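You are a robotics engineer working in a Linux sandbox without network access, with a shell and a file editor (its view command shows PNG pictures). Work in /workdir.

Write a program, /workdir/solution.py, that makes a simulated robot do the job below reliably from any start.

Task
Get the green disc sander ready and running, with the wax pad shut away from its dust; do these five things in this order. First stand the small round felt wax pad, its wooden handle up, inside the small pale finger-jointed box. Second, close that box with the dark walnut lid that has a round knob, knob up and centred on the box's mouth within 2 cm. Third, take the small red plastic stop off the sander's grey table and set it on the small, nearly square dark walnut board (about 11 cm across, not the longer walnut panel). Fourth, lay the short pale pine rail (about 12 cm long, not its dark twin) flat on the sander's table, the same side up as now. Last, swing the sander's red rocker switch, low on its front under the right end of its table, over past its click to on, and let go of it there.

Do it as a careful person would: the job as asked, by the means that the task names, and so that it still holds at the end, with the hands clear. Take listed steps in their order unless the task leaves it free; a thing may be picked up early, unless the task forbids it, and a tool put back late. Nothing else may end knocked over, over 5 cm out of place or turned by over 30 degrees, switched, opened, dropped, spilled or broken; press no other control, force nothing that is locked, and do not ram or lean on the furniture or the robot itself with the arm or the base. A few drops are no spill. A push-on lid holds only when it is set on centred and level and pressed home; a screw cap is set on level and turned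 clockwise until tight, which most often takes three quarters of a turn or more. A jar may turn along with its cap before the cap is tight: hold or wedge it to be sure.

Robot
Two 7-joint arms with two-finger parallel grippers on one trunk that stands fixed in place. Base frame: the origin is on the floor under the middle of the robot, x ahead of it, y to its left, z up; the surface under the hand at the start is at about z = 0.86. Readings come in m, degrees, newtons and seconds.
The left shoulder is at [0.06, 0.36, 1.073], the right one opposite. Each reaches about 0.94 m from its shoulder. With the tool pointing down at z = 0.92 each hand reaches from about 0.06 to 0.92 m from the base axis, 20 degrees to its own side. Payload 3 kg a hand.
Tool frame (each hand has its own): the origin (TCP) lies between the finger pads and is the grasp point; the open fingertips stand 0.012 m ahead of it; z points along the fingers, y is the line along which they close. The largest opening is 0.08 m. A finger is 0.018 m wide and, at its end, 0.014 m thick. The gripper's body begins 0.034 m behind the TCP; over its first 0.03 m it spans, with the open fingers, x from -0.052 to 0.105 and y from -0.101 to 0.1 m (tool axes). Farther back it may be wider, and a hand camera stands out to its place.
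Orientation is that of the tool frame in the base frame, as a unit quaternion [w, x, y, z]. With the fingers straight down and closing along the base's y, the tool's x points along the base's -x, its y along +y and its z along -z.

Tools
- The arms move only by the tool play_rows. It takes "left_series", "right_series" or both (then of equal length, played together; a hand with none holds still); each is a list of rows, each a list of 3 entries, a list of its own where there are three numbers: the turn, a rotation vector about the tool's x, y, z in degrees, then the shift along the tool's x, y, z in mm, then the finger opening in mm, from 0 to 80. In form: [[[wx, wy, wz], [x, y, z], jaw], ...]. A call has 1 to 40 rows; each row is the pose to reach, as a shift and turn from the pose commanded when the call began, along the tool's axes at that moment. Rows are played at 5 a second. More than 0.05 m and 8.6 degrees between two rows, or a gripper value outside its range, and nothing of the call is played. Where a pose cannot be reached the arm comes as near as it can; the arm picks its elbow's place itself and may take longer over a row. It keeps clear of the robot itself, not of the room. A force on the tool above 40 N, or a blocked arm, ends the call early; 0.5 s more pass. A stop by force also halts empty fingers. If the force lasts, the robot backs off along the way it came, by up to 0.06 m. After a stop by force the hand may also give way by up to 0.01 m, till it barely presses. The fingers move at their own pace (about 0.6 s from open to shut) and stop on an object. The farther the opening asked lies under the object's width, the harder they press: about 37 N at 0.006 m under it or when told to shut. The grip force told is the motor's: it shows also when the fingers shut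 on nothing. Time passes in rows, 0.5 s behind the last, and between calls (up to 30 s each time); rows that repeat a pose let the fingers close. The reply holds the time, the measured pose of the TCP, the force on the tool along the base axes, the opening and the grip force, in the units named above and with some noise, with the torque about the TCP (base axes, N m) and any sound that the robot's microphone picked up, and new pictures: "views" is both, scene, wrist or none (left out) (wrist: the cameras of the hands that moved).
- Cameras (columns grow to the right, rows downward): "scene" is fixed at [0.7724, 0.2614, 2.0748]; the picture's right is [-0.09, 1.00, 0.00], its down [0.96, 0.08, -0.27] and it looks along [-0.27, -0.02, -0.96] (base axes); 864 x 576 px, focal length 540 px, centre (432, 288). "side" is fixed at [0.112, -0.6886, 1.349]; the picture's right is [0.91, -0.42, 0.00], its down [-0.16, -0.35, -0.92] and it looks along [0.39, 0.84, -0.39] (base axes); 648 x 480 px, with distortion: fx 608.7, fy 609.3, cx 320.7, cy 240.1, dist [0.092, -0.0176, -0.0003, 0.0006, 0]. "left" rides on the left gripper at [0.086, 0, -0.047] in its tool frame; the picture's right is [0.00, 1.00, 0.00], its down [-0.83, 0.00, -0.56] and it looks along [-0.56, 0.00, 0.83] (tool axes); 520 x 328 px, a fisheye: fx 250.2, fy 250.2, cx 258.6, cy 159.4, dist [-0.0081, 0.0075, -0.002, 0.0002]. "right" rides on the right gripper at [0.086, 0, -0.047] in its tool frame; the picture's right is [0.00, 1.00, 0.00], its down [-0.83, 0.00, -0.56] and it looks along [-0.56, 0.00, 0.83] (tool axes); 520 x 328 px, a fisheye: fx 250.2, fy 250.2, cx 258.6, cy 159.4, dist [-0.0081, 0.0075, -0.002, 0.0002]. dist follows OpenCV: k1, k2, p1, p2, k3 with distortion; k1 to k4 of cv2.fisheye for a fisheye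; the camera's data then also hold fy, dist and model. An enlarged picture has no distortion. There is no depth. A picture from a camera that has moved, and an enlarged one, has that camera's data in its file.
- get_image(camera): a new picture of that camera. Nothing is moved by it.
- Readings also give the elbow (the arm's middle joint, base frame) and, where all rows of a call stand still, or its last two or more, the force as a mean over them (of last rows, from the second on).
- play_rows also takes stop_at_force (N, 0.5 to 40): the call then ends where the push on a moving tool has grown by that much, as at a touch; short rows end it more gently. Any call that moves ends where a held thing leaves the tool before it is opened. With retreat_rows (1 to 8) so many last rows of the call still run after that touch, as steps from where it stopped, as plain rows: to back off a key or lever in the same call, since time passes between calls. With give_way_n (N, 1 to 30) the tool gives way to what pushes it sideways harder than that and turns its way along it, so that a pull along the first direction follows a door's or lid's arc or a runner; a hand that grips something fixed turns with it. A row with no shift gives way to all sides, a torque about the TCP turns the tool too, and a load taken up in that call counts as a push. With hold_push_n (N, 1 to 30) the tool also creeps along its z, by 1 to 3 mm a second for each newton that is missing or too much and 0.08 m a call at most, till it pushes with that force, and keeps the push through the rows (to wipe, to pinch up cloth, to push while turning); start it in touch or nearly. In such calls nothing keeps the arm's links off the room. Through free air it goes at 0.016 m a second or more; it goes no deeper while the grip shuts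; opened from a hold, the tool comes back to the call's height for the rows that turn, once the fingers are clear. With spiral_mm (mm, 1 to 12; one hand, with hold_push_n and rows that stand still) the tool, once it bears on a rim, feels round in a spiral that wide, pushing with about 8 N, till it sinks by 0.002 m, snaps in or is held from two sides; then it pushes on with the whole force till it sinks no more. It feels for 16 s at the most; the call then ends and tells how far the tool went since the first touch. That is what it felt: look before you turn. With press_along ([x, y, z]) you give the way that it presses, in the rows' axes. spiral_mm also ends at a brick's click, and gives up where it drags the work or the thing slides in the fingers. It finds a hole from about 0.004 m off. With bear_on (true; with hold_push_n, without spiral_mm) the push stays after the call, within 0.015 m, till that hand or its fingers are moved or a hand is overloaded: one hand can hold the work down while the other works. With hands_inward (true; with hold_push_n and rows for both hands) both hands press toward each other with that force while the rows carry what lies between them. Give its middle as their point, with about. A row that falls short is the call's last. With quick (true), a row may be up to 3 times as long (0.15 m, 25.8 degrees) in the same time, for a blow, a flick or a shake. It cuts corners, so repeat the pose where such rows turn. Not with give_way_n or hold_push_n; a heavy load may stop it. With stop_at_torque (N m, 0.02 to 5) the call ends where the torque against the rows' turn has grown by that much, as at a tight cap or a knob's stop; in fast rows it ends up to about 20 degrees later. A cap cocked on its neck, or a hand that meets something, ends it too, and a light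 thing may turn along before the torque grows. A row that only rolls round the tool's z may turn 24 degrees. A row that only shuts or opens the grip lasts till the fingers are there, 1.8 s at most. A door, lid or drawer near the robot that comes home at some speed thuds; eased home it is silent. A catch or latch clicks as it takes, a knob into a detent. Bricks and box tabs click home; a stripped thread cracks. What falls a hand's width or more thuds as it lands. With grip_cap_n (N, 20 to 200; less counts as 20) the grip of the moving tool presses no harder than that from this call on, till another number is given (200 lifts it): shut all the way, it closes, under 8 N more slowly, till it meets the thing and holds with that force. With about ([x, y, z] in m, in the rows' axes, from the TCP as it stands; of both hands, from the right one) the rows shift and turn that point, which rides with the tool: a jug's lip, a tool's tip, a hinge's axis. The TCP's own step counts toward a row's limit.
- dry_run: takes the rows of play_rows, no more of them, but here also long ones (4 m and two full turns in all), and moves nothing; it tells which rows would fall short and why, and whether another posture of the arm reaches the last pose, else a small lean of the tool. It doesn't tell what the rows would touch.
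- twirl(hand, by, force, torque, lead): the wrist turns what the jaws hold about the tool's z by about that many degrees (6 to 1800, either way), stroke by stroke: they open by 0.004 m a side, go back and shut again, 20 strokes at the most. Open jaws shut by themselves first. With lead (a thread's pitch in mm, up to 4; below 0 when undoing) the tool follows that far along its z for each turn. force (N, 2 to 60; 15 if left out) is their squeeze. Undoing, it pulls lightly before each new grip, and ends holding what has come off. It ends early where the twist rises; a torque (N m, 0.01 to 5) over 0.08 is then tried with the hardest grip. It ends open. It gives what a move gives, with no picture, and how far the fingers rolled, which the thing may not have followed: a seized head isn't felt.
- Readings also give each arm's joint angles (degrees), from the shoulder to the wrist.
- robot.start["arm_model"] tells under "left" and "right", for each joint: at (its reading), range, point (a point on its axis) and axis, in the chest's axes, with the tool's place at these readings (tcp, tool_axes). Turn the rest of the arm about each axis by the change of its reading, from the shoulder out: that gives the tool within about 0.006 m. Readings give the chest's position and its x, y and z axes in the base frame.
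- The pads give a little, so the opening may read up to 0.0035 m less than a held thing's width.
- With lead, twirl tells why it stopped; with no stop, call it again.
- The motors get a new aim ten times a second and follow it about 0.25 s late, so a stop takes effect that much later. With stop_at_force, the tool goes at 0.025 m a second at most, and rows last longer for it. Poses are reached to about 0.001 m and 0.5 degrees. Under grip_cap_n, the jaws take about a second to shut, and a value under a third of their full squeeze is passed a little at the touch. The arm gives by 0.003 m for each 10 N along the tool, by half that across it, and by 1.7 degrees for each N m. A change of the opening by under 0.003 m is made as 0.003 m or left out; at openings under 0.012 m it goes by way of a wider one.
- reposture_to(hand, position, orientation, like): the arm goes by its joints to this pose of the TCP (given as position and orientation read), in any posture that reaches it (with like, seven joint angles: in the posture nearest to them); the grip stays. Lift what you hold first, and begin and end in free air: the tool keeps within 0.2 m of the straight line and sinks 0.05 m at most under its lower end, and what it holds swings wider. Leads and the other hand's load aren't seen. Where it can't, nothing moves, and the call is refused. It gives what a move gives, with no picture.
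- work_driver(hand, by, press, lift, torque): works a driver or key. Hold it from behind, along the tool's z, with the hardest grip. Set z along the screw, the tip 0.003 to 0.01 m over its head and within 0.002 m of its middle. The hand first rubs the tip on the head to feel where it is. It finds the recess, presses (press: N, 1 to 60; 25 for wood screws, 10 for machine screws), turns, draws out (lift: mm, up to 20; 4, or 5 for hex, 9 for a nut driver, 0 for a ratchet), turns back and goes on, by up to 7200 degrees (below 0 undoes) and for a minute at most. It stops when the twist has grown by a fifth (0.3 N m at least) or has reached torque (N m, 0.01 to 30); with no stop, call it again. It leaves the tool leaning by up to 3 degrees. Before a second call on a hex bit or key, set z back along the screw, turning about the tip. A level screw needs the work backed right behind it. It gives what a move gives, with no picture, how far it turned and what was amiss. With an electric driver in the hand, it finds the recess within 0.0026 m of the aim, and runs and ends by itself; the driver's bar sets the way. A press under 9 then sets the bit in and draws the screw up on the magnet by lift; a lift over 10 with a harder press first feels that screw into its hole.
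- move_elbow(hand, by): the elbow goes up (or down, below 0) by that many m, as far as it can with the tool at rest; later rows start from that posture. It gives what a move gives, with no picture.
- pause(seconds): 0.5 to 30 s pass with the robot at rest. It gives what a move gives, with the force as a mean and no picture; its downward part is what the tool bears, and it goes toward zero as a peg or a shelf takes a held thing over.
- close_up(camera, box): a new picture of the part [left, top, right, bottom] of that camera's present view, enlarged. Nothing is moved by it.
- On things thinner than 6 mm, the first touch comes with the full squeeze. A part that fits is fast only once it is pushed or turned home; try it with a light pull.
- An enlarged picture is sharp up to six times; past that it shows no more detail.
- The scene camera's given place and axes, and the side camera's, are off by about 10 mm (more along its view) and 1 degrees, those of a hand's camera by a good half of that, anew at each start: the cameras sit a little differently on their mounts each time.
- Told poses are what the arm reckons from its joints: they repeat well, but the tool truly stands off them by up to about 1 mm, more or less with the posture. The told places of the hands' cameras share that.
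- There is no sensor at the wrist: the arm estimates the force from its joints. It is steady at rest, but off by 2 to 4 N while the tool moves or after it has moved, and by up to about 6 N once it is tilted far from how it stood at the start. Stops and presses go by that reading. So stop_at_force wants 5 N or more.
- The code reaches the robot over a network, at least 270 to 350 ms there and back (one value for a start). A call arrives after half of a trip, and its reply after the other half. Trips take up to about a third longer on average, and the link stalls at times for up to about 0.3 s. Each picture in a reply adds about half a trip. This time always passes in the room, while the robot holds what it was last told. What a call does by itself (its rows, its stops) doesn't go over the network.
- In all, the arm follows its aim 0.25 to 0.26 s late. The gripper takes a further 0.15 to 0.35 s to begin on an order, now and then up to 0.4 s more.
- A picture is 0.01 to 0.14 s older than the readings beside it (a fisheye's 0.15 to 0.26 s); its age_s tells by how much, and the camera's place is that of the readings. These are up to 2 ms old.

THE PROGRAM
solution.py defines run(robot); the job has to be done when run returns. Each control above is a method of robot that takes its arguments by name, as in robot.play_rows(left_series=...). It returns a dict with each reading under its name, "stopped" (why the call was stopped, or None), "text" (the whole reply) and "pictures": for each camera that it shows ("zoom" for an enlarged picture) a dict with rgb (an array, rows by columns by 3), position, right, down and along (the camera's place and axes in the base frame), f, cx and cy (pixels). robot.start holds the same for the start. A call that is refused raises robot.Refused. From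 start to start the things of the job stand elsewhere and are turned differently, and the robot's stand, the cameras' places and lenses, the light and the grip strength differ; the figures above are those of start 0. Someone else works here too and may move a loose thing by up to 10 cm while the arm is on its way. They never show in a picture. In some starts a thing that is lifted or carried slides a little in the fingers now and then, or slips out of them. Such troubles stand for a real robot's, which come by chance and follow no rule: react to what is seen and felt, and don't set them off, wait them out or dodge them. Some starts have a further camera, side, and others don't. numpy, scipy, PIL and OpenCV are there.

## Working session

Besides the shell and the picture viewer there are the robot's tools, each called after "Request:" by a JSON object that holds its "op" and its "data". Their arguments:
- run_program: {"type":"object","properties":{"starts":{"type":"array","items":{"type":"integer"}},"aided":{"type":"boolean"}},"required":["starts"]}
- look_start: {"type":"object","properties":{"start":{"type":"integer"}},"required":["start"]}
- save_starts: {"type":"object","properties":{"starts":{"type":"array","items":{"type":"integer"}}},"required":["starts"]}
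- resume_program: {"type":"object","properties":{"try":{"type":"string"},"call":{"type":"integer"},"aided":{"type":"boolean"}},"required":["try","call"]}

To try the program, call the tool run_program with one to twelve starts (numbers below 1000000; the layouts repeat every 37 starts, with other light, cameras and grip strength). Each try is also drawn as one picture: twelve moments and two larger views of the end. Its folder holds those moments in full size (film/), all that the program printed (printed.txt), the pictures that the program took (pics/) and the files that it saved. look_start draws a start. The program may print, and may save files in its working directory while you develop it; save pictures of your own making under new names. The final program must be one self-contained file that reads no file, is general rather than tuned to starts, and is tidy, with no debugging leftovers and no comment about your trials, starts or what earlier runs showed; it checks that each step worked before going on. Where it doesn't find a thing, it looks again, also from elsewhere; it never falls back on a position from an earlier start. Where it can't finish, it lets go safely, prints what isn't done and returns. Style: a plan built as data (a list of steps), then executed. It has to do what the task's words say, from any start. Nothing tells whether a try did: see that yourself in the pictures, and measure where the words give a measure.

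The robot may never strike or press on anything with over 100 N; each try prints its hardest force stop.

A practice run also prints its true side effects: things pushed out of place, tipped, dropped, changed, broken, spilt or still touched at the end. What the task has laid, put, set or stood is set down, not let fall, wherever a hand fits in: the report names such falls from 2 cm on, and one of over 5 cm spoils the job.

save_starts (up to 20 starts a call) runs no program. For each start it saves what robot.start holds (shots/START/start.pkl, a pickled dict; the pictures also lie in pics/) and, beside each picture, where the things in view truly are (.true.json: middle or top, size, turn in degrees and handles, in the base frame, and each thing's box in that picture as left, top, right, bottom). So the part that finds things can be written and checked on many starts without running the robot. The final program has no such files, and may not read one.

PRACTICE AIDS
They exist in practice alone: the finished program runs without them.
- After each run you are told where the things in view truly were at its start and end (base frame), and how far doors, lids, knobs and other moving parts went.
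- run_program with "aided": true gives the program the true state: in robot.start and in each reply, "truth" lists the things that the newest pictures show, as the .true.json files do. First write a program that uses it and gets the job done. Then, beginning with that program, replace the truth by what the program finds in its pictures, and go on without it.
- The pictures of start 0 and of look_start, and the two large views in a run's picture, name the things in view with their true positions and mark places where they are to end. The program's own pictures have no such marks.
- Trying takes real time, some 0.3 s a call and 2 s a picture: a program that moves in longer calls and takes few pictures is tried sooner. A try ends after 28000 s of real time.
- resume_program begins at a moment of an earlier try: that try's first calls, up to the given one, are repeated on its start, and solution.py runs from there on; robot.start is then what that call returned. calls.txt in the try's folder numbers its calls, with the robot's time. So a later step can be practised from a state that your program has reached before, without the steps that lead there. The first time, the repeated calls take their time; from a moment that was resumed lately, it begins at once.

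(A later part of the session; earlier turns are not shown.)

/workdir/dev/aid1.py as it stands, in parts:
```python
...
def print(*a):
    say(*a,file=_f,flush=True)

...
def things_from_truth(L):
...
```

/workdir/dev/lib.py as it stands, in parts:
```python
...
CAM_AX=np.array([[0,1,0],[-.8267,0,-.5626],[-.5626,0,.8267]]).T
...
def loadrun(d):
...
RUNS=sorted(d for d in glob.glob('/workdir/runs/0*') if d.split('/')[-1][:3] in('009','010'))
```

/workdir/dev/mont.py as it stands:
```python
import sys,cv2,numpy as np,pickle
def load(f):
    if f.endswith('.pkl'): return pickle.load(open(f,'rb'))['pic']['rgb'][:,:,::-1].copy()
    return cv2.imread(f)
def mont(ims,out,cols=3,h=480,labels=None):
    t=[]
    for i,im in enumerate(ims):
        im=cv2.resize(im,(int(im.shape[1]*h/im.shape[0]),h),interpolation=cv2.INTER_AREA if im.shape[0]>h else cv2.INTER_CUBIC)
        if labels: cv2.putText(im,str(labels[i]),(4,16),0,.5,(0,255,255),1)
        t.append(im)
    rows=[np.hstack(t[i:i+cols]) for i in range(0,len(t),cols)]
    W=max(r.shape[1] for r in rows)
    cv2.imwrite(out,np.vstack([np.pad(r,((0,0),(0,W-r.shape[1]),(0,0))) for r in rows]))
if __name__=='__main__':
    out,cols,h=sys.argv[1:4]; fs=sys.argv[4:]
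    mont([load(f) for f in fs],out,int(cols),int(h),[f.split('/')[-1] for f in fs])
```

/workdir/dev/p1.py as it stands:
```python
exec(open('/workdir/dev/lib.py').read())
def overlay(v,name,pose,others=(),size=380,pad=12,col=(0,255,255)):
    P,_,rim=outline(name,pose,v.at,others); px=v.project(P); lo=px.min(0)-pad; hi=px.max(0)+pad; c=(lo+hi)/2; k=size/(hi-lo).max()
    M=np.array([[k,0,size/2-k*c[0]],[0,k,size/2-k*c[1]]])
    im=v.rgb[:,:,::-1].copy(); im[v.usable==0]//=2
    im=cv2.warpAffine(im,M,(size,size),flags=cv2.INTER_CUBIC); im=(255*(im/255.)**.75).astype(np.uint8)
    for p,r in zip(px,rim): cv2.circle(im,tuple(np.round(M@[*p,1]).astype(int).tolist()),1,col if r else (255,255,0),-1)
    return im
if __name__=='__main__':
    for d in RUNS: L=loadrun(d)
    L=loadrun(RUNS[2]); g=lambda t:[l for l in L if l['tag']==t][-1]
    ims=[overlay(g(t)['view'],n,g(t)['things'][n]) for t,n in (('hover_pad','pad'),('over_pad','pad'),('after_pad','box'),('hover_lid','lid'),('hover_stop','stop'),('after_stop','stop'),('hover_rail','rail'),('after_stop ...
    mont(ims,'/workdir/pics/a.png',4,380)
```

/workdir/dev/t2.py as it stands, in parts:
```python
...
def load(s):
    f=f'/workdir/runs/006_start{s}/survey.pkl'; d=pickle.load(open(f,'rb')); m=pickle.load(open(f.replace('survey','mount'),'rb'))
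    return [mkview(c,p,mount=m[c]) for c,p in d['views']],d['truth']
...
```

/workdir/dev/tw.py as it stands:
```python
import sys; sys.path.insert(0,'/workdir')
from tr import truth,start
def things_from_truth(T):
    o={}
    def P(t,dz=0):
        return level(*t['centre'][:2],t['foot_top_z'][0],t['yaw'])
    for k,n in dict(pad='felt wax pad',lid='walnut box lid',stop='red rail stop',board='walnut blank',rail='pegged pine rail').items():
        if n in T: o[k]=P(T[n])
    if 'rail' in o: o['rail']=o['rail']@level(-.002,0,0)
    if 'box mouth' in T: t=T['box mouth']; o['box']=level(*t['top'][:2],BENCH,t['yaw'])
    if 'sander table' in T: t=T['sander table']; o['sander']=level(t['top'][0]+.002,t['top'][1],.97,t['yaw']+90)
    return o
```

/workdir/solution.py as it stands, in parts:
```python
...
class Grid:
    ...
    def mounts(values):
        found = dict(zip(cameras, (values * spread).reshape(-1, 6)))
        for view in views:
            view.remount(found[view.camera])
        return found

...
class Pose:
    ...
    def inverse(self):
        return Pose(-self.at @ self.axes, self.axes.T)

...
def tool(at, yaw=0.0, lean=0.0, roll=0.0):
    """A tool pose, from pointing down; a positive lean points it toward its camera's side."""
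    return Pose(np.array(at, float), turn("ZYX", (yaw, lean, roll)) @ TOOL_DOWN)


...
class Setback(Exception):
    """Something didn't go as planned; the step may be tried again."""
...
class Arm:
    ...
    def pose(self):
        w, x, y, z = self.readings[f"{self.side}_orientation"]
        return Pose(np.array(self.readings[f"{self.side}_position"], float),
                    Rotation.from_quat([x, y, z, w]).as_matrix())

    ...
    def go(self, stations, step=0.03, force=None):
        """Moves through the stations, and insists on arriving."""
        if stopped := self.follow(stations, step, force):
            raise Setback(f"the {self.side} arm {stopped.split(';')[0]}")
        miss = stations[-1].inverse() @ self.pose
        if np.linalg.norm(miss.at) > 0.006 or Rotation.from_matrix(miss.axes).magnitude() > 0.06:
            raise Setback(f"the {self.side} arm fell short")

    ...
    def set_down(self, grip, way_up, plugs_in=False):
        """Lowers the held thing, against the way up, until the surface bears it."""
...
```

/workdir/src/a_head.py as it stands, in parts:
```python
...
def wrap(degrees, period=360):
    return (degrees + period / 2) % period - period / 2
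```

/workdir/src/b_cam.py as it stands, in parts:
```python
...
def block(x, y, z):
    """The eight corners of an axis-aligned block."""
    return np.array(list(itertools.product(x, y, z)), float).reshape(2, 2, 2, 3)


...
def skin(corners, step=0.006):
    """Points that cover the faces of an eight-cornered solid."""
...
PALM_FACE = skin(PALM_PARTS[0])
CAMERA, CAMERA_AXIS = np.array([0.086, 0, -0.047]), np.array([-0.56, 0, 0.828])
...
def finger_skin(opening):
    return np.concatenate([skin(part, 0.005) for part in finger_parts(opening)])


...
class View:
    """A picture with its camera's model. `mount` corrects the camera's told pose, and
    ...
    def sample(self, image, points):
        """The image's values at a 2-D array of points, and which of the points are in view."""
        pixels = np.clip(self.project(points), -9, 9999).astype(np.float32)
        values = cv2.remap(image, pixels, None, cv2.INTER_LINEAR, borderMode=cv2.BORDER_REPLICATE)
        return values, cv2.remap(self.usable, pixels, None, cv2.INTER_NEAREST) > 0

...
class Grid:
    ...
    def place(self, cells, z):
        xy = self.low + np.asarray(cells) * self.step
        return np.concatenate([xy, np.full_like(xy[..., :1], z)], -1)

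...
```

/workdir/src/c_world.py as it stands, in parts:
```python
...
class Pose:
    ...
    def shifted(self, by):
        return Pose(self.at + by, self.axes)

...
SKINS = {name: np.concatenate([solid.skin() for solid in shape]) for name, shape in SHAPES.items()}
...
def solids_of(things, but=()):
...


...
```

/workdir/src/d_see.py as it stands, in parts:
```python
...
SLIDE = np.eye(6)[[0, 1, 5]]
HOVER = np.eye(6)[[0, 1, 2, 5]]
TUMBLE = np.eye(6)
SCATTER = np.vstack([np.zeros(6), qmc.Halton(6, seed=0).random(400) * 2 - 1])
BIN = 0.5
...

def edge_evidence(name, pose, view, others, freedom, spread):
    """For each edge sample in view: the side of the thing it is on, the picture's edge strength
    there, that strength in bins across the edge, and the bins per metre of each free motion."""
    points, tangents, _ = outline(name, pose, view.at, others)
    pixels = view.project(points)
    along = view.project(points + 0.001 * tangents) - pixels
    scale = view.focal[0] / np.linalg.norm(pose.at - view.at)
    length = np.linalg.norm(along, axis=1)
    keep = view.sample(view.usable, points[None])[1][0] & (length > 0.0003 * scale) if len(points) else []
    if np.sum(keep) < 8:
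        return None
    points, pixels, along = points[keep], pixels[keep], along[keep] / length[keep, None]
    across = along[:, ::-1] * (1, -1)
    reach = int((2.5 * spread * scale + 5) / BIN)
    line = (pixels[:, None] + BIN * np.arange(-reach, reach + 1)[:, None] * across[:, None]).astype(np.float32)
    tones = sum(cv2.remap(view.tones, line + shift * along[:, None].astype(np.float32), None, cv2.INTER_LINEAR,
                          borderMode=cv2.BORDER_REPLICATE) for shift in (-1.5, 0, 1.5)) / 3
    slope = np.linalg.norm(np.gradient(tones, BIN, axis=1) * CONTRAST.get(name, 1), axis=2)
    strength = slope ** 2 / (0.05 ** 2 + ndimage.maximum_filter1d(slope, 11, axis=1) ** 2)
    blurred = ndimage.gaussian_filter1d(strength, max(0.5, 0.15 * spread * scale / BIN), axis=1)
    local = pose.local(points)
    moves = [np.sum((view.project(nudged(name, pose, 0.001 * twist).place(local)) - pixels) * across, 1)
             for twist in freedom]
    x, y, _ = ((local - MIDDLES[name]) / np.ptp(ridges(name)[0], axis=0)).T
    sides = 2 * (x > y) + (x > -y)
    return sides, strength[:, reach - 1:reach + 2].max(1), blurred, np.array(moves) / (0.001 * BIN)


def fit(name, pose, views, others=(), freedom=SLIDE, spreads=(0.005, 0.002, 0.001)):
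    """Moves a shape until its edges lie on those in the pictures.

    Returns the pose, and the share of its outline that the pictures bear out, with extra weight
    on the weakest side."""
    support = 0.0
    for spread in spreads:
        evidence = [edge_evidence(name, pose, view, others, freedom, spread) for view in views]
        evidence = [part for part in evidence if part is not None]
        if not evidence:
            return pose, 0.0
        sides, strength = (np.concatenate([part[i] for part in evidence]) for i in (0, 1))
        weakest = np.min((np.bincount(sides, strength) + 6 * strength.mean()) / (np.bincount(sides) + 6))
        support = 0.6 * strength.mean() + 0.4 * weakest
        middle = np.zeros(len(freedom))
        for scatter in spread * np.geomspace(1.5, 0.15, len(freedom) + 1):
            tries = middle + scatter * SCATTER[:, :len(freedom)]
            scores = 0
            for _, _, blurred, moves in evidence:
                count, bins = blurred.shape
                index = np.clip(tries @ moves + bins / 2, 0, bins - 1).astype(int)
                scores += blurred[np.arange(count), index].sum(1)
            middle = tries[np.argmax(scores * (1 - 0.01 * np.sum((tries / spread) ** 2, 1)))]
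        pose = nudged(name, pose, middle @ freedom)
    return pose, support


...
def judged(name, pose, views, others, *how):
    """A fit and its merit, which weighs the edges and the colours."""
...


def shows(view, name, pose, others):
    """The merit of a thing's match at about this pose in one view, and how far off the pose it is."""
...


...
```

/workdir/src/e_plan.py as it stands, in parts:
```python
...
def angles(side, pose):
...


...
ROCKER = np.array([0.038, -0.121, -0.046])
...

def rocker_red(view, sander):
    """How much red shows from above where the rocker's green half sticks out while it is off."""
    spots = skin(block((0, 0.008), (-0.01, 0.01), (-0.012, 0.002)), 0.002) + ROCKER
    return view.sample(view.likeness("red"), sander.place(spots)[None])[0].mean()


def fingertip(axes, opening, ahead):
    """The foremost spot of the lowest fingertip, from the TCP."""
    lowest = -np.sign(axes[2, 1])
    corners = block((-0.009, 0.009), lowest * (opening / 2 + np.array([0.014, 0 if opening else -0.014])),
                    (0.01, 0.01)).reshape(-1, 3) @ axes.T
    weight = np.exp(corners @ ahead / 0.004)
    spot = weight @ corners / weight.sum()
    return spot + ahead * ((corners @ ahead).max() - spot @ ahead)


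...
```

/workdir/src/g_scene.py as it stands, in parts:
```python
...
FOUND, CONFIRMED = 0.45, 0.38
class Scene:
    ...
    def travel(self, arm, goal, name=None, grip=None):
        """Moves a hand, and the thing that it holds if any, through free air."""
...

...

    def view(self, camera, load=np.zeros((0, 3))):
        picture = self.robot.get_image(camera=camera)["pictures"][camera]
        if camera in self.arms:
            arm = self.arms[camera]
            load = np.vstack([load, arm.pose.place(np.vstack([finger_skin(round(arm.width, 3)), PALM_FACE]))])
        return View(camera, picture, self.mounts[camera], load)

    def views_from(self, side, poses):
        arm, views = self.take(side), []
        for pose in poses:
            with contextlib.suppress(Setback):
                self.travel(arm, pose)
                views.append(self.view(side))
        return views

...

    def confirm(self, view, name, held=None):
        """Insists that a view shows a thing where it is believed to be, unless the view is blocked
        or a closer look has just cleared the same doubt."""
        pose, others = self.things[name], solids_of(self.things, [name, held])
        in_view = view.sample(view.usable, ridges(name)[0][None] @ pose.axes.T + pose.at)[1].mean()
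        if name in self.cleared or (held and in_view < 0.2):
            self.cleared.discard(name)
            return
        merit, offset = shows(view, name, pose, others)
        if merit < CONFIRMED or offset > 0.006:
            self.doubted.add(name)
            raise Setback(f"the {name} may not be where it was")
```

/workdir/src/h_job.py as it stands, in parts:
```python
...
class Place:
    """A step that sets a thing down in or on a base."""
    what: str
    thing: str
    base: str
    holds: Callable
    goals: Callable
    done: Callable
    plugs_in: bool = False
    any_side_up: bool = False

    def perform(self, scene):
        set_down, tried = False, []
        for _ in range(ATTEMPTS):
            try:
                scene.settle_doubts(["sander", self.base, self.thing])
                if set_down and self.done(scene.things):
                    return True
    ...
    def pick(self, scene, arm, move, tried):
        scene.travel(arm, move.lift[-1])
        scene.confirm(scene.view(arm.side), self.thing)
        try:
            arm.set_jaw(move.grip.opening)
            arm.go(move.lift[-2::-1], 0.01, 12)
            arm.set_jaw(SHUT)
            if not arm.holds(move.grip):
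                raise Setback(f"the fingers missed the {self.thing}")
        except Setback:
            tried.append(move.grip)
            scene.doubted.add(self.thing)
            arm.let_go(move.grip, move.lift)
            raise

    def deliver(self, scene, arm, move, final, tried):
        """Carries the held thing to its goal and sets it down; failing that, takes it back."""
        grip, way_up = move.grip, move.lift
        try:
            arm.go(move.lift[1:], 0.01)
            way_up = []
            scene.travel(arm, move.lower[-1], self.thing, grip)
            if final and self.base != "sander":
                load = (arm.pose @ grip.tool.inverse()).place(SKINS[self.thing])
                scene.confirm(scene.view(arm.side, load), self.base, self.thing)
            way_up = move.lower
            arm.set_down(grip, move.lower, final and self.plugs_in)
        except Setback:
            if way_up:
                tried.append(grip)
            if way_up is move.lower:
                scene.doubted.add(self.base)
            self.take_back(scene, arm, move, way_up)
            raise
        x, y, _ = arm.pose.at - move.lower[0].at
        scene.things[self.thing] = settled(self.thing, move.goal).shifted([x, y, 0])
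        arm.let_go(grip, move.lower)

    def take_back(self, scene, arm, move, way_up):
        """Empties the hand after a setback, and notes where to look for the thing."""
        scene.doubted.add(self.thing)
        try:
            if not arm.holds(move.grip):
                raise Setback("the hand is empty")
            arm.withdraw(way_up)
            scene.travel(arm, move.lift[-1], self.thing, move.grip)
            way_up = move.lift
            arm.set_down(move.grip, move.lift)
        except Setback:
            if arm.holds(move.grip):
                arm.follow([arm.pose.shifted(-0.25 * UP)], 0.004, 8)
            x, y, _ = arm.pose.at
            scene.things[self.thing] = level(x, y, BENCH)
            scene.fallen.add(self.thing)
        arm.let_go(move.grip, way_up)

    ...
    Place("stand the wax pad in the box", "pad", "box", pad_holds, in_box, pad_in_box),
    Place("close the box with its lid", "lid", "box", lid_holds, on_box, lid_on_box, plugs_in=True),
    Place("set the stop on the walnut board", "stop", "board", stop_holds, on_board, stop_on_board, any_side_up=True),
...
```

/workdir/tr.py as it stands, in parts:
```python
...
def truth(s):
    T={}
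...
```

```bash
cd /workdir; for s in 12 13 15; do echo == $s; cat runs/011_start$s/detail.txt | grep -v "stop: stopped" | cut -c1-200; done
```

```text
== 12
  standing sander 0.66 [0.4, -1.2, 0.0] y-0.1 tilt0/0 14
  standing box 0.63 [-0.8, -1.6, 0.0] y-0.4 tilt0/0 14
  standing lid 0.64 [-1.4, -0.8, 0.0] y-0.1 tilt0/0 14
  standing board 0.63 [0.7, -1.2, 0.0] y-1.0 tilt0/0 14
  standing rail 0.69 [0.7, -1.2, 0.0] y0.4 tilt0/0 14
  standing pad 0.56 [-0.0, -1.1, 0.0] y-0.5 tilt0/0 14
  standing stop 0.64 [0.3, -0.9, 0.0] y-2.8 tilt0/0 14
survey 91 t 61.7 set()
plan pad left 0.0 [-30.   0.   0.] [-28.   0.   0.] w 28 final True tilt 0 0.2 t 61.7
  shows hover_pad pad 0.5 1.2 [-0.0, -1.1, 0.0] y-0.5 tilt0/0
  picked 0.0271 t 104.9
  shows over_pad box 0.54 1.7 [-0.8, -1.6, 0.0] y-0.4 tilt0/0
  inhand [0.0, -1.0, -0.4] y-0.4 tilt0/1 0.0271
  down [-0.2  0.3  0. ] t 117.9
  shows after_pad pad 0.72 1.2 [0.0, -0.3, 0.0] y-0.4 tilt0/0
plan lid right 0.0 [-0.  0.  0.] [-0.  0.  0.] w 18 final True tilt 0 0.1 t 124.0
  shows hover_lid lid 0.7 0.3 [-1.4, -0.8, 0.0] y-0.1 tilt0/0
  picked 0.0173 t 144.5
  shows over_lid box 0.56 1.6 [-0.8, -1.6, 0.0] y-0.4 tilt0/0
  inhand [-2.0, 0.3, 0.0] y-0.5 tilt0/0 0.0173
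   TRUTH moved felt wax pad [-4.  0.  0.] 0 t 173.7
   spiral z of: [90.0, -260.0]|the right tool went since the first touch: [-0.0066, 0.0, -0.0043]|chest position: [-0.0, 0.0, 1.073]|chest axes: [[1.0, 0.0, 0.0001], [0.0, 1.0, 0.0001], [-0.0001, -0.0
  down [-5.8  0.6 -0.8] t 173.7
  shows after_lid lid 0.76 1.1 [-0.6, 0.0, 0.0] y-0.4 tilt0/0
plan stop left 1.4 [-24. -20.  -0.] [-13. -20.  -0.] w 32 final True tilt 0 0.2 t 180.0
  shows hover_stop stop 0.52 2.1 [0.3, -0.9, 0.0] y-2.8 tilt0/0
  picked 0.0317 t 199.0
  shows over_stop board 0.55 1.0 [0.7, -1.2, 0.0] y-1.0 tilt0/0
  inhand [0.7, -0.2, -0.0] y-0.1 tilt0/1 0.0317
  down [ 0.2 -0.2 -0.6] t 209.7
  shows after_stop stop 0.48 0.7 [0.9, -0.4, 0.0] y-0.0 tilt0/0
plan rail left 4.7 [-1.  0.  0.] [-111.    0.    0.] w 45 final True tilt 0 4.2 t 215.1
  shows hover_rail rail 0.71 0.9 [0.7, -1.2, 0.0] y0.4 tilt0/0
  picked 0.0444 t 230.3
  inhand [-0.2, -0.8, -0.0] y-0.0 tilt0/1 0.0444
  down [-0.6  0.3  0.9] t 243.8
  shows after_rail rail 0.63 2.0 [0.2, -0.6, 0.0] y-0.1 tilt0/0
  red 0.0 -11.0
    heard: click
  red 0.024 10.9
pressed left 0.0 [-92.  25.  10.] 0.024
end t 277.1
== 13
  standing sander 0.69 [0.3, 0.9, 0.0] y0.1 tilt0/0 14
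  standing box 0.66 [-0.1, 1.1, 0.0] y0.1 tilt0/0 14
  standing lid 0.67 [-0.4, 1.2, 0.0] y-0.1 tilt0/0 14
  standing board 0.71 [-0.5, 0.7, 0.0] y0.6 tilt0/0 14
  standing rail 0.66 [-0.5, 0.9, 0.0] y0.1 tilt0/0 14
  standing pad 0.61 [0.3, 1.2, 0.0] y0.4 tilt0/0 14
  standing stop 0.73 [0.2, 0.8, -0.0] y-2.6 tilt0/0 14
survey 92 t 65.0 set()
plan pad left 0.0 [-30.   0.   0.] [-33.   0.   0.] w 28 final True tilt 0 0.4 t 65.0
  shows hover_pad pad 0.54 0.4 [0.3, 1.2, 0.0] y0.4 tilt0/0
  picked 0.0272 t 109.1
  shows over_pad box 0.6 0.6 [-0.1, 1.1, 0.0] y0.1 tilt0/0
  inhand [0.4, 0.5, -0.3] y-0.5 tilt0/0 0.0272
  down [-0.2 -0.3  0.3] t 121.8
  shows after_pad pad 0.74 1.2 [-0.3, -0.2, 0.0] y0.1 tilt0/0
plan lid left 0.1 [-0. 10. -0.] [ 0. 10.  0.] w 18 final True tilt 0 0.1 t 127.4
  shows hover_lid lid 0.71 0.5 [-0.4, 1.2, 0.0] y-0.1 tilt0/0
  picked 0.0174 t 140.7
  shows over_lid box 0.0 0.8 [-0.1, 1.1, 0.0] y0.1 tilt0/0
  inhand [-0.7, -0.3, 0.2] y0.2 tilt0/0 0.0174
  down [ 0.4 -0.  -0.1] t 157.6
   deliver raised the box may not be where it was t 162.4
  standing box 0.76 [-0.4, 1.4, 0.0] y-0.0 tilt0/0 6
  located box t 184.6
  standing lid 0.7 [-0.4, 0.9, 0.0] y0.6 tilt0/0 6
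  located lid t 205.3
plan lid left 0.1 [-0. 10. -0.] [-0. 10. -0.] w 18 final True tilt 0 0.1 t 205.3
  picked 0.0174 t 218.1
  inhand [-0.6, -0.0, 0.4] y0.2 tilt0/0 0.0174
  down [ 0.2 -0.5  0.4] t 230.1
  shows after_lid lid 0.66 1.2 [-0.2, -0.1, -0.0] y-0.0 tilt0/0
plan stop left 10.9 [-50. -30.  -0.] [-19. -30.   0.] w 33 final True tilt 0 1.6 t 235.7
  shows hover_stop stop 0.66 1.8 [0.2, 0.8, -0.0] y-2.6 tilt0/0
  picked 0.0274 t 250.0
  shows over_stop board 0.64 1.6 [-0.5, 0.7, 0.0] y0.6 tilt0/0
  inhand [-1.2, 0.7, 0.4] y-10.2 tilt0/0 0.0274
  down [-0.1  0.8  0.4] t 261.7
  shows after_stop stop 0.64 3.2 [-0.6, 0.5, 0.0] y-10.4 tilt0/0
plan rail left 4.1 [  3. -10.  -0.] [ 69. -10.   0.] w 45 final True tilt 0 3.5 t 267.5
  shows hover_rail rail 0.61 0.7 [-0.5, 0.9, 0.0] y0.1 tilt0/0
  picked 0.0447 t 283.2
  inhand [0.6, -0.5, 0.5] y-0.1 tilt0/0 0.0447
  down [0.8 0.  0.7] t 295.6
  shows after_rail rail 0.69 2.4 [1.2, 0.5, 0.0] y0.1 tilt0/0
  red 0.0 -11.0
    heard: click
  red 0.014 10.9
pressed left 0.0 [-92.  25.  10.] 0.014
end t 336.3
== 15
  standing sander 0.69 [2.5, 0.2, 0.0] y0.3 tilt0/0 14
  standing box 0.63 [2.5, 0.3, 0.0] y-0.1 tilt0/0 14
  standing lid 0.66 [1.8, -0.0, 0.0] y-0.2 tilt0/0 14
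  standing board 0.68 [2.1, 0.4, 0.0] y0.2 tilt0/0 14
  standing rail 0.6 [1.8, -0.1, 0.0] y0.6 tilt0/0 14
  standing pad 0.55 [2.6, -0.4, 0.0] y0.3 tilt0/0 14
  standing stop 0.67 [3.6, -1.0, 0.0] y1.7 tilt0/0 14
survey 91 t 64.3 set()
plan pad left 0.0 [-30.   0.   0.] [-18.   0.   0.] w 28 final True tilt 0 0.4 t 64.3
  shows hover_pad pad 0.48 0.5 [2.6, -0.4, 0.0] y0.3 tilt0/0
  picked 0.0271 t 108.2
  shows over_pad box 0.62 0.3 [2.5, 0.3, 0.0] y-0.1 tilt0/0
  inhand [3.3, -0.4, -0.5] y-0.4 tilt0/0 0.0271
  down [0.2 0.2 0. ] t 121.9
  shows after_pad pad 0.63 1.4 [2.7, -0.5, 0.0] y-0.1 tilt0/0
plan lid left 0.0 [-0.  0.  0.] [-0.  0.  0.] w 18 final True tilt 0 0.1 t 127.6
  shows hover_lid lid 0.71 0.9 [1.8, -0.0, 0.0] y-0.2 tilt0/0
  picked 0.0173 t 139.7
  shows over_lid box 0.63 0.6 [2.5, 0.3, 0.0] y-0.1 tilt0/0
  inhand [0.6, -0.8, -0.2] y0.0 tilt0/1 0.0173
   TRUTH moved felt wax pad [-2.  5.  0.] 0 t 168.2
   spiral 0, -120.0]|the left tool went since the first touch: [-0.0056, 0.0062, -0.0027]|chest position: [-0.0001, -0.0002, 1.0731]|chest axes: [[1.0, 0.0, 0.0002], [0.0, 1.0, 0.0001], [-0.0002, -0.0
  down [-4.7  5.5 -0.2] t 168.2
  shows after_lid lid 0.72 1.8 [0.8, -0.2, 0.0] y-0.1 tilt0/0
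plan stop left 14.1 [-162.   30.    0.] [106.  30.   0.] w 40 final True tilt 0 1.6 t 175.1
  shows hover_stop stop 0.51 1.5 [3.6, -1.0, 0.0] y1.7 tilt0/0
   TRUTH moved red rail stop [-5. -4.  1.] 2 t 192.4
  picked 0.0312 t 192.4
   TRUTH moved wood chip [-130. -115.    0.] 0 t 207.6
  shows over_stop board 0.57 0.8 [2.1, 0.4, 0.0] y0.2 tilt0/0
  inhand [2.0, -8.5, -1.4] y20.6 tilt0/2 0.0312
  down [ 0.5  0.5 -0.8] t 214.6
  shows after_stop stop 0.57 7.4 [1.6, -8.1, 0.0] y22.2 tilt0/0
   inspect raised the stop may not be where it was t 220.6
   TRUTH moved wood chip [130. 215. 200.] 0 t 233.6
   TRUTH moved wood chip [   0. -100. -200.] 0 t 247.0
   TRUTH moved wood chip [  0. 100. 200.] 0 t 250.8
  standing stop 0.69 [1.6, -0.0, -0.0] y0.0 tilt0/0 6
  located stop t 250.8
plan rail left 7.2 [ 55. -10.   0.] [ 69. -10.   0.] w 45 final True tilt 0 4.1 t 250.8
  shows hover_rail rail 0.5 0.9 [1.8, -0.1, 0.0] y0.6 tilt0/0
  picked 0.0445 t 268.7
  inhand [0.9, 0.8, 0.4] y0.4 tilt0/0 0.0445
  down [0.3 0.1 0.5] t 280.8
  shows after_rail rail 0.65 1.1 [0.4, 0.6, 0.0] y0.3 tilt0/0
  red 0.0 -11.0
    heard: click
  red 0.006 10.9
pressed left 0.0 [-93.  22.   9.] 0.006
end t 320.2
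```

```bash
cd /workdir && cat > dev/p8.py <<'E'
exec(open('/workdir/dev/lib.py').read()); exec(open('/workdir/dev/p1.py').read().split('\n',1)[1].split("if __name__")[0])
ims=[]
for d in RUNS+sorted(glob.glob('/workdir/runs/011*')):
    L=loadrun(d); s=int(d.split('start')[1]); th=things_from_truth(truth(s)); m=pickle.load(open(d+'/mount.pkl','rb'))
    for l in L:
        if l['tag']!='over_lid': continue
        th.update(l['things']); v=l['view']; A=v.told_axes@CAM_AX.T; hand=Pose(v.told_at-A@CAMERA,A)
        lid0=th['lid'].shifted([.002,-.001,.003])
        q1,lid=judged('lid',lid0,[v],[],HOVER)
        v2=View(l['cam'],l['pic'],m[l['cam']],np.r_[hand.place(np.r_[finger_skin(round(l['jaw'],3)),PALM_FACE]),lid.place(SKINS['lid'])])
        box,q2=fit('box',th['box'].shifted([-.001,.002,0]),[v2],solids_of(th,['box','lid']),SLIDE,(.003,.0015,.001))
        e1=(lid.at-th['lid'].at)*1000; e2=(box.at-th['box'].at)*1000
        print(s,angles(l['cam'],hand).round(),round(q1,2),e1.round(1),round(wrap(lid.yaw-th['lid'].yaw,180),1),'|',round(q2,2),e2.round(1),round(wrap(box.yaw-th['box'].yaw,180),1),'| rel',(e1-e2)[:2].round(1))
        if s in(13,15,1): ims+=[overlay(v,'lid',lid),overlay(v2,'box',box)]
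mont(ims[:6],'/workdir/pics/a.png',3,380)
E
python3 dev/p8.py
cat > dev/p9.py <<'E'
exec(open('/workdir/dev/lib.py').read())
for d in RUNS+sorted(glob.glob('/workdir/runs/011*')):
    L=loadrun(d); s=int(d.split('start')[1]); th=things_from_truth(truth(s)); o=[]
    for l in L:
        if l['tag'] in('hover_switch','after_switch','switch'):
            v=l['view']; spots=th['sander'].place(skin(block((-.002,.008),(-.012,.012),(-.016,.002)),.002)+ROCKER)
            t=v.sample(v.tones,spots[None])[0][0]; o.append((l['T'].get('sander switch',{}).get('now'),float(np.mean(t[:,1]>.6).round(2)),float(np.mean(t[:,1]<-1.3).round(2))))
    print(s,o)
E
python3 dev/p9.py
```

```text
0 [ 0. -0.  0.] 0.28 [-0.5  6.4  5.6] -0.2 | 0.66 [1.4 0.8 0. ] -0.0 | rel [-1.9  5.6]
21 [180.  10.  -0.] 0.44 [-1.3  0.4 -0.7] 0.1 | 0.43 [-1.5 -1.3  0. ] -0.1 | rel [0.1 1.7]
4 [-0. 10. -0.] 0.54 [0.4 2.  0.9] 0.2 | 0.46 [1.9 0.7 0. ] -1.0 | rel [-1.5  1.2]
1 [-0.  0. -0.] 0.38 [-1.9 -4.   4.9] 0.7 | 0.62 [-0.2  0.6  0. ] 0.0 | rel [-1.8 -4.5]
10 [-0.  0.  0.] 0.52 [1.  1.7 0.5] -0.3 | 0.69 [0.9 0.8 0. ] 0.1 | rel [0.2 0.9]
11 [ 0. -0. -0.] 0.65 [1.3 0.1 0.2] 0.3 | 0.74 [1.  0.7 0. ] 0.1 | rel [ 0.2 -0.7]
2 [ 0. -0. -0.] 0.38 [ 0.5 -1.4  3.4] 0.6 | 0.65 [1.1 1.7 0. ] 0.0 | rel [-0.6 -3. ]
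3 [-0. 10.  0.] 0.46 [0.1 3.8 3.1] -0.1 | 0.59 [1.5 0.9 0. ] -0.9 | rel [-1.4  2.9]
5 [-45. -20.   0.] 0.41 [0.2 0.1 0.4] 0.0 | 0.58 [ 1.6 -2.   0. ] -1.1 | rel [-1.4  2.1]
7 [ 0. -0.  0.] 0.32 [ 0.9 -1.8  4.6] 0.2 | 0.67 [1.8 1.4 0. ] -0.1 | rel [-0.9 -3.2]
8 [0. 0. 0.] 0.52 [1.8 2.2 0.7] -0.3 | 0.58 [1.5 1.7 0. ] -0.0 | rel [0.2 0.5]
9 [ 0. 20. -0.] 0.52 [-0.   1.3 -0.6] 0.1 | 0.42 [-0.   1.1  0. ] 0.0 | rel [0.  0.2]
12 [-0. -0. -0.] 0.45 [-1.4  0.  -0.5] -0.2 | 0.68 [-1.4 -0.1  0. ] 0.0 | rel [0.  0.1]
13 [-0. 10.  0.] 0.49 [0.3 2.3 0.8] 0.5 | 0.51 [0.1 1.4 0. ] -0.1 | rel [0.1 0.9]
13 [ 0. 10.  0.] 0.62 [-0.2  1.9  0.2] -0.2 | 0.52 [-0.2  2.   0. ] -0.0 | rel [-0.1 -0.2]
15 [ 0. -0.  0.] 0.48 [2.1 1.3 1. ] -0.3 | 0.69 [2.4 0.7 0. ] 0.1 | rel [-0.3  0.5]
0 [(-11.0, 0.0, 0.3), (10.9, 0.14, 0.0)]
21 [(-11.0, 0.1, 0.52), (10.9, 0.2, 0.34)]
4 [(-11.0, 0.0, 0.36), (10.9, 0.18, 0.0)]
1 [(-11.0, 0.0, 0.07), (10.9, 0.14, 0.13)]
10 []
11 []
2 [(-11.0, 0.0, 0.32), (10.9, 0.14, 0.0)]
3 [(-11.0, 0.0, 0.07), (10.9, 0.09, 0.08)]
5 [(-11.0, 0.0, 0.56), (-11.0, 0.0, 0.59)]
6 []
7 [(-11.0, 0.0, 0.32), (11.0, 0.13, 0.0)]
8 [(-11.0, 0.0, 0.47), (10.9, 0.14, 0.0)]
9 [(-11.0, 0.0, 0.56), (10.9, 0.1, 0.31)]
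12 [(-11.0, 0.0, 0.37), (10.9, 0.16, 0.0)]
13 [(-11.0, 0.0, 0.47), (10.9, 0.24, 0.19)]
15 [(-11.0, 0.0, 0.04), (10.9, 0.1, 0.04)]
```

View /workdir/pics/a.png

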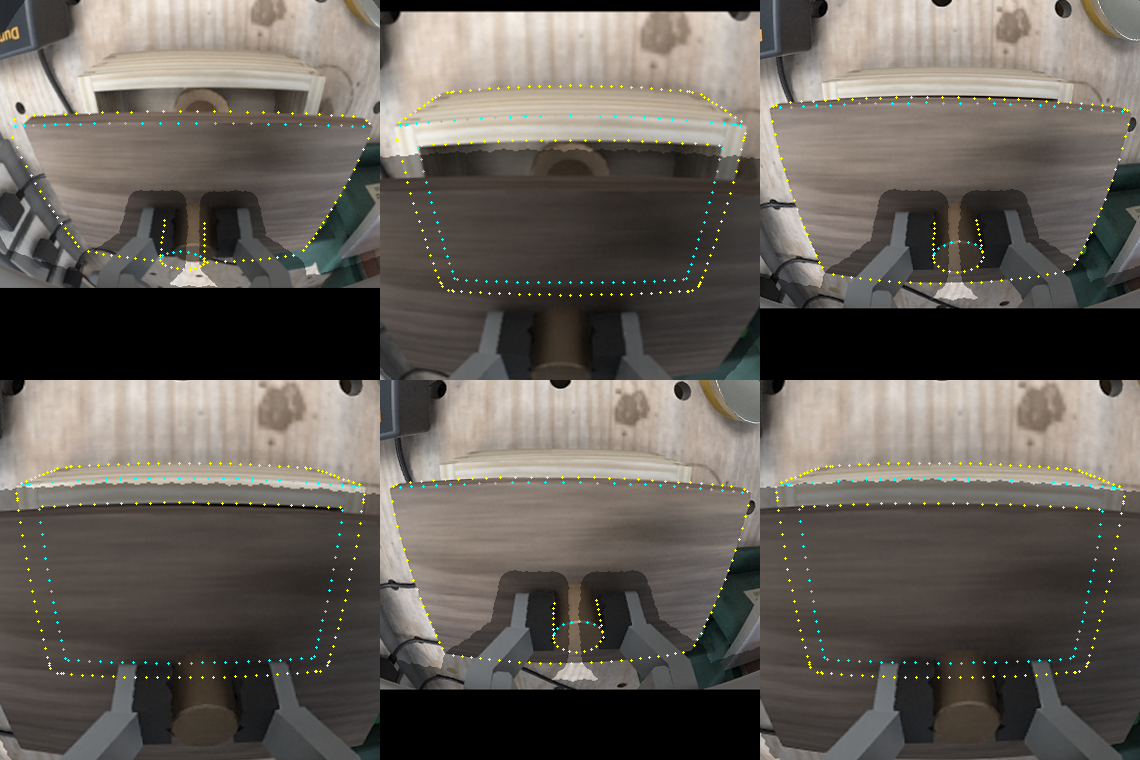

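```bash
cd /workdir && cat > dev/ed.py <<'E'
cur=None; s=None
def edit(f):
    global s,cur
    if cur: open(cur,'w').write(s)
    cur=f and '/workdir/'+f; s=open(cur).read() if f else None
def sub(a,b):
    global s
    assert s.count(a)==1,(s.count(a),a); s=s.replace(a,b)
def cut(a,b,new):
    global s
    i=s.index(a); j=s.index(b,i); s=s[:i]+new+s[j:]
E
python3 - <<'E'
exec(open('/workdir/dev/ed.py').read())
edit('src/d_see.py')
sub("random(400)","random(1600)")
sub("def edge_evidence(name, pose, view, others, freedom, spread):","def edge_evidence(name, pose, view, others, freedom, spread, softness):")
sub("max(0.5, 0.15 * spread * scale / BIN)","max(0.5, softness * spread * scale / BIN)")
sub('''    support = 0.0
    for spread in spreads:
        evidence = [edge_evidence(name, pose, view, others, freedom, spread) for view in views]
''','''    pattern = SCATTER[:400 if len(freedom) <= 3 else None, :len(freedom)]
    softness = 1.1 / len(pattern) ** (1 / len(freedom))
    for spread in spreads:
        evidence = [edge_evidence(name, pose, view, others, freedom, spread, softness) for view in views]
''')
sub("scatter * SCATTER[:, :len(freedom)]","scatter * pattern")
edit('src/e_plan.py')
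cut("def rocker_red(","def fingertip(",'''def rocker_red(view, sander):
    """How much red shows from above where the rocker's green half sticks out while it is off."""
    spots = sander.place(ROCKER + skin(block((-0.002, 0.008), (-0.012, 0.012), (-0.016, 0.002)), 0.002))
    return np.mean(view.sample(view.tones, spots[None])[0][..., 1] > 0.6)


''')
edit(None)
E
cat > dev/p8.py <<'E'
exec(open('/workdir/dev/lib.py').read())
for d in RUNS+sorted(glob.glob('/workdir/runs/011*')):
    L=loadrun(d); s=int(d.split('start')[1]); th=things_from_truth(truth(s)); m=pickle.load(open(d+'/mount.pkl','rb'))
    for l in L:
        if l['tag']!='over_lid': continue
        th.update(l['things']); v=l['view']; A=v.told_axes@CAM_AX.T; hand=Pose(v.told_at-A@CAMERA,A); o=''
        for off in ([.002,-.001,.003],[-.002,0,0],[.005,0,.005]):
            lid,q1=fit('lid',th['lid'].shifted(off),[v],[],HOVER,(.005,.003,.0015,.001))
            box,q2=fit('box',th['box'].shifted([-.001,.002,0]),[v],solids_of(th|{'lid':lid},['box']),SLIDE,(.003,.0015,.001))
            e1=(lid.at-th['lid'].at)*1000; e2=(box.at-th['box'].at)*1000
            o+=f' | {q1:.2f} {q2:.2f} {(e1-e2).round(1)} {wrap(lid.yaw-th["lid"].yaw-box.yaw+th["box"].yaw,180):.1f}'
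        print(s,angles(l['cam'],hand).round()[:2],o,round(shows(v,'box',th['box'],solids_of(th,['box']))[0],2))
E
python3 dev/p8.py
```

```text
0 [ 0. -0.]  | 0.55 0.61 [-1.5 -4.8  4.9] -0.3 | 0.56 0.63 [-1.4 -4.5  4.7] -0.2 | 0.52 0.63 [-1.2 -4.5  4.7] -0.1 0.57
21 [180.  10.]  | 0.64 0.52 [ 0.1  0.4 -0.7] -0.0 | 0.64 0.51 [-0.   0.2 -0.8] 0.0 | 0.65 0.51 [ 0.   0.3 -0.8] 0.1 0.33
4 [-0. 10.]  | 0.56 0.54 [-1.8 -4.4  5.3] 0.0 | 0.68 0.46 [-0.7  0.4  0.8] 0.1 | 0.60 0.52 [-1.8 -4.2  5.1] 0.1 0.41
1 [-0.  0.]  | 0.60 0.60 [-1.7 -4.5  4.7] 0.4 | 0.58 0.60 [-1.4 -3.8  4.2] 0.4 | 0.57 0.61 [-1.5 -4.3  4.6] 0.5 0.52
10 [-0.  0.]  | 0.59 0.68 [-1.6 -3.7  3.5] -0.4 | 0.75 0.62 [0.1 0.9 0.4] -0.3 | 0.76 0.62 [0.2 0.9 0.5] -0.4 0.53
11 [ 0. -0.]  | 0.84 0.77 [ 0.2 -0.5  0.2] 0.2 | 0.60 0.66 [-3.  -5.6  5.6] 0.4 | 0.83 0.76 [ 0.1 -0.4  0.4] 0.3 0.62
2 [ 0. -0.]  | 0.78 0.67 [ 0.7 -0.4  0.7] 0.5 | 0.79 0.67 [ 0.8 -0.3  0.8] 0.5 | 0.79 0.66 [ 0.7 -0.4  1. ] 0.5 0.54
3 [-0. 10.]  | 0.85 0.58 [ 0.7  0.1 -0. ] -0.2 | 0.83 0.58 [ 0.5  0.3 -0. ] -0.2 | 0.84 0.58 [0.6 0.2 0.1] -0.2 0.51
5 [-45. -20.]  | 0.62 0.62 [-3.6 -4.2  0.7] 0.0 | 0.77 0.54 [ 0.1 -3.7  0.1] 0.2 | 0.77 0.54 [ 0.  -3.7  0.2] 0.2 0.3
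7 [ 0. -0.]  | 0.79 0.63 [0.9 1.2 1.1] 0.1 | 0.59 0.67 [-0.7 -2.3  4.2] 0.3 | 0.79 0.63 [0.9 1.4 1.1] 0.1 0.56
8 [0. 0.]  | 0.59 0.58 [-3.4 -7.9  8.5] -0.3 | 0.58 0.58 [-3.5 -7.8  8.6] -0.4 | 0.76 0.55 [0.2 0.3 0.5] -0.3 0.52
9 [ 0. 20.]  | 0.72 0.39 [ 0.2 -0.1 -0.5] 0.1 | 0.72 0.39 [ 0.2 -0.1 -0.4] 0.1 | 0.71 0.39 [ 0.2 -0.2 -0.6] 0.1 0.31
12 [-0. -0.]  | 0.78 0.65 [-0.   0.  -0.2] -0.2 | 0.77 0.64 [ 0.2 -0.1 -0.5] -0.2 | 0.78 0.64 [ 0.1  0.  -0.5] -0.2 0.54
13 [-0. 10.]  | 0.74 0.57 [0.1 1.  0.8] 0.4 | 0.75 0.57 [0.1 0.9 0.9] 0.4 | 0.74 0.57 [0.1 0.9 0.8] 0.5 0.55
13 [ 0. 10.]  | 0.85 0.59 [-0.   0.4 -0. ] -0.1 | 0.85 0.59 [0.  0.5 0.1] -0.2 | 0.60 0.56 [-1.8 -7.5  7.8] -0.4 0.55
15 [ 0. -0.]  | 0.58 0.67 [-1.2 -1.5  2.7] -0.4 | 0.74 0.57 [-0.3  0.5  1.1] -0.4 | 0.75 0.59 [-0.3  0.6  1. ] -0.3 0.46
```

```bash
cd /workdir && python3 - <<'E'
s=open('dev/p8.py').read()
s=s.replace("lid,q1=fit('lid',th['lid'].shifted(off),[v],[],HOVER,(.005,.003,.0015,.001))","""fr=np.vstack([np.pad(hand.axes.T[::2],((0,0),(0,3))),SLIDE[2]]); off=hand.axes@off
            lid,q1=fit('lid',th['lid'].shifted(off),[v],[],fr,(.008,.004)); lid,q1=fit('lid',lid,[v],[],HOVER,(.0015,.001))""").replace("([.002,-.001,.003],[-.002,0,0],[.005,0,.005])","([.002,0,-.006],[-.002,0,0],[.007,0,-.005])")
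open('dev/p8.py','w').write(s)
E
python3 dev/p8.py
```

```text
0 [ 0. -0.]  | 0.42 0.56 [-3.5 -1.5  9.5] 0.1 | 0.41 0.58 [-3.7 -1.2  9.3] 0.1 | 0.42 0.58 [-3.7 -1.1  9.3] 0.1 0.57
21 [180.  10.]  | 0.41 0.45 [ 8.8  3.6 -0.6] 0.9 | 0.63 0.52 [-0.   0.4 -0.7] 0.0 | 0.64 0.52 [-0.   0.2 -0.8] -0.0 0.33
4 [-0. 10.]  | 0.47 0.50 [-3.5 -0.6  8.9] 0.9 | 0.70 0.45 [-0.6  0.5  1. ] 0.1 | 0.38 0.48 [-8.3 -2.2  6.3] -5.9 0.41
1 [-0.  0.]  | 0.70 0.59 [0.7 0.2 0.3] 0.4 | 0.72 0.58 [0.7 0.4 0.4] 0.4 | 0.71 0.58 [0.8 0.2 0.3] 0.5 0.52
10 [-0.  0.]  | 0.77 0.63 [0.  0.8 0.5] -0.4 | 0.77 0.62 [0.  0.8 0.4] -0.3 | 0.77 0.62 [0.1 0.8 0.4] -0.3 0.53
11 [ 0. -0.]  | 0.84 0.76 [ 0.  -0.4  0.4] 0.2 | 0.83 0.76 [ 0.1 -0.5  0.5] 0.4 | 0.47 0.63 [-5.8  0.8 10.6] 0.6 0.62
2 [ 0. -0.]  | 0.79 0.66 [ 0.7 -0.4  0.9] 0.5 | 0.79 0.66 [ 0.8 -0.4  0.9] 0.6 | 0.78 0.66 [ 0.7 -0.5  0.9] 0.5 0.54
3 [-0. 10.]  | 0.42 0.50 [-3.8  0.4 13. ] -0.1 | 0.83 0.57 [0.4 0.2 0.1] -0.1 | 0.83 0.58 [0.5 0.1 0. ] -0.1 0.51
5 [-45. -20.]  | 0.77 0.54 [ 0.1 -3.7  0.1] 0.2 | 0.76 0.58 [ 0.1 -4.1  0.1] 0.2 | 0.77 0.55 [-0.  -4.1  0.2] 0.1 0.3
7 [ 0. -0.]  | 0.78 0.62 [0.8 1.3 1.2] 0.1 | 0.59 0.68 [-0.9 -2.5  4.5] 0.1 | 0.50 0.68 [-4.8 -2.7  4.5] 0.3 0.56
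8 [0. 0.]  | 0.62 0.59 [-0.8 -2.1  2.7] -0.4 | 0.64 0.57 [-0.6 -1.6  2.4] -0.4 | 0.62 0.59 [-0.8 -1.8  2.7] -0.4 0.52
9 [ 0. 20.]  | 0.72 0.39 [ 0.2 -0.1 -0.7] 0.0 | 0.71 0.39 [ 0.2 -0.2 -0.5] 0.1 | 0.72 0.39 [ 0.2 -0.1 -0.6] 0.0 0.31
12 [-0. -0.]  | 0.78 0.64 [ 0.2 -0.2 -0.5] -0.1 | 0.78 0.64 [ 0.1 -0.1 -0.5] -0.2 | 0.77 0.64 [ 0.2  0.1 -0.5] -0.2 0.54
13 [-0. 10.]  | 0.39 0.51 [-5.2  0.4  3.1] -4.9 | 0.52 0.53 [-0.6 -2.   3.7] 0.5 | 0.33 0.51 [-8.5 -2.6 11.5] -3.8 0.55
13 [ 0. 10.]  | 0.60 0.52 [-0.7 -2.4  2.9] -0.2 | 0.85 0.59 [-0.1  0.3  0.1] -0.2 | 0.42 0.49 [-5.  -1.6 21.8] -0.2 0.55
15 [ 0. -0.]  | 0.75 0.59 [-0.3  0.4  1. ] -0.3 | 0.76 0.54 [-0.3  0.6  1.2] -0.3 | 0.76 0.59 [-0.3  0.4  1. ] -0.3 0.46
```

```bash
cd /workdir && python3 - <<'E'
exec(open('/workdir/dev/ed.py').read())
edit('src/g_scene.py')
cut("    def view(self","    def views_from(",'''    def view(self, camera):
        picture = self.robot.get_image(camera=camera)["pictures"][camera]
        if camera not in self.arms:
            return View(camera, picture, self.mounts[camera])
        arm = self.arms[camera]
        hand = arm.pose.place(np.vstack([finger_skin(round(arm.width, 3)), PALM_FACE]))
        return View(camera, picture, self.mounts[camera], hand)

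''')
s=s[:s.index("    def confirm(")]+'''    def confirm(self, arm, name):
        """Insists that a hand's camera shows a thing where it is believed to be, unless a closer
        look has just cleared the same doubt."""
        if name in self.cleared:
            self.cleared.discard(name)
            return
        merit, offset = shows(self.view(arm.side), name, self.things[name], solids_of(self.things, [name]))
        if merit < CONFIRMED or offset > 0.006:
            self.doubted.add(name)
            raise Setback(f"the {name} may not be where it was")
'''
edit('src/h_job.py')
sub("        scene.confirm(scene.view(arm.side), self.thing)\n        try:","        scene.confirm(arm, self.thing)\n        try:")
sub("        scene.confirm(scene.view(arm.side), self.thing)\n","        scene.confirm(arm, self.thing)\n")
cut("            scene.travel(arm, move.lower[-1], self.thing, grip)\n","            way_up = move.lower\n",'''            over = move.lower[-1]
            scene.travel(arm, over.shifted(-self.peek * over.axes[:, 0] * (1, 1, 0)), self.thing, grip)
            scene.things[self.thing] = arm.pose @ grip.tool.inverse()
            if final and self.base in LOOSE:
                scene.confirm(arm, self.base)
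''')
sub("            way_up = move.lower\n","            way_up = move.lower\n            arm.go([over])\n")
sub("    plugs_in: bool = False\n","    peek: float = 0.0\n    plugs_in: bool = False\n")
sub("lid_on_box, plugs_in=True","lid_on_box, peek=0.025, plugs_in=True")
sub('''    """A step that sets a thing down in or on a base."""''','''    """A step that sets a thing down in or on a base. With `peek`, the hand first halts so far off
    the goal, for its camera to see the base past the thing."""''')
sub('''            arm.set_down(move.grip, move.lift)
''','''            arm.set_down(move.grip, move.lift)
            scene.things[self.thing] = move.lift[0] @ move.grip.tool.inverse()
''')
sub("self.base in LOOSE","self.base != \"sander\"")
edit(None)
E
cat src/[a-y]_*.py dev/wrap.py > solution.py; python3 -c "import solution"
cat > dev/sum.py <<'E'
import sys,glob,re
for d in sorted(glob.glob(f'/workdir/runs/{sys.argv[1]}_*'),key=lambda d:int(d.split('start')[1])):
    if len(sys.argv)>2 and d.split('start')[1] not in sys.argv[2:]: continue
    o=[]; L=open(d+'/detail.txt').read().split('\n'); st=[]; sh=[]
    for l in L:
        w=l.split()
        if not w: continue
        nums=lambda: [float(x) for x in re.findall(r'-?\d+\.?\d*',l[l.index('['):l.index(']')])] if '[' in l else [0]
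        if w[0]=='standing' and w[-1] in('14','13') and len(st)<7: st.append((float(w[2]),max(map(abs,nums())),w[1]))
        elif w[0]=='shows':
            if float(w[3])<.44 or float(w[4])>4: o.append(l)
        elif w[0]=='plan':
            if float(w[3])>8 or 'False' in l: o.append(l)
        elif w[0]=='inhand':
            if max(map(abs,nums()))>3.5: o.append(l)
        elif w[0]=='down':
            if max(map(abs,nums()))>2: o.append(l)
        elif w[0]=='stop:':
            if 'changed by' not in l or ' 12 [' in l: o.append(l)
        elif w[0] in('survey','picked','red','heard:','located','end','spiral') or 'wood chip' in l: pass
        elif w[0]=='pressed':
            if float(w[-1])<.06 or w[2]!='0.0': o.append(l)
        else: o.append(l)
    print('==',d.split('/')[-1],'min merit',min(st)[::2],'max err',max(s[1] for s in st),L[-2][:20]); 
    for l in o: print('   ',l.strip()[:170])
E
```

```text
(no output)
```

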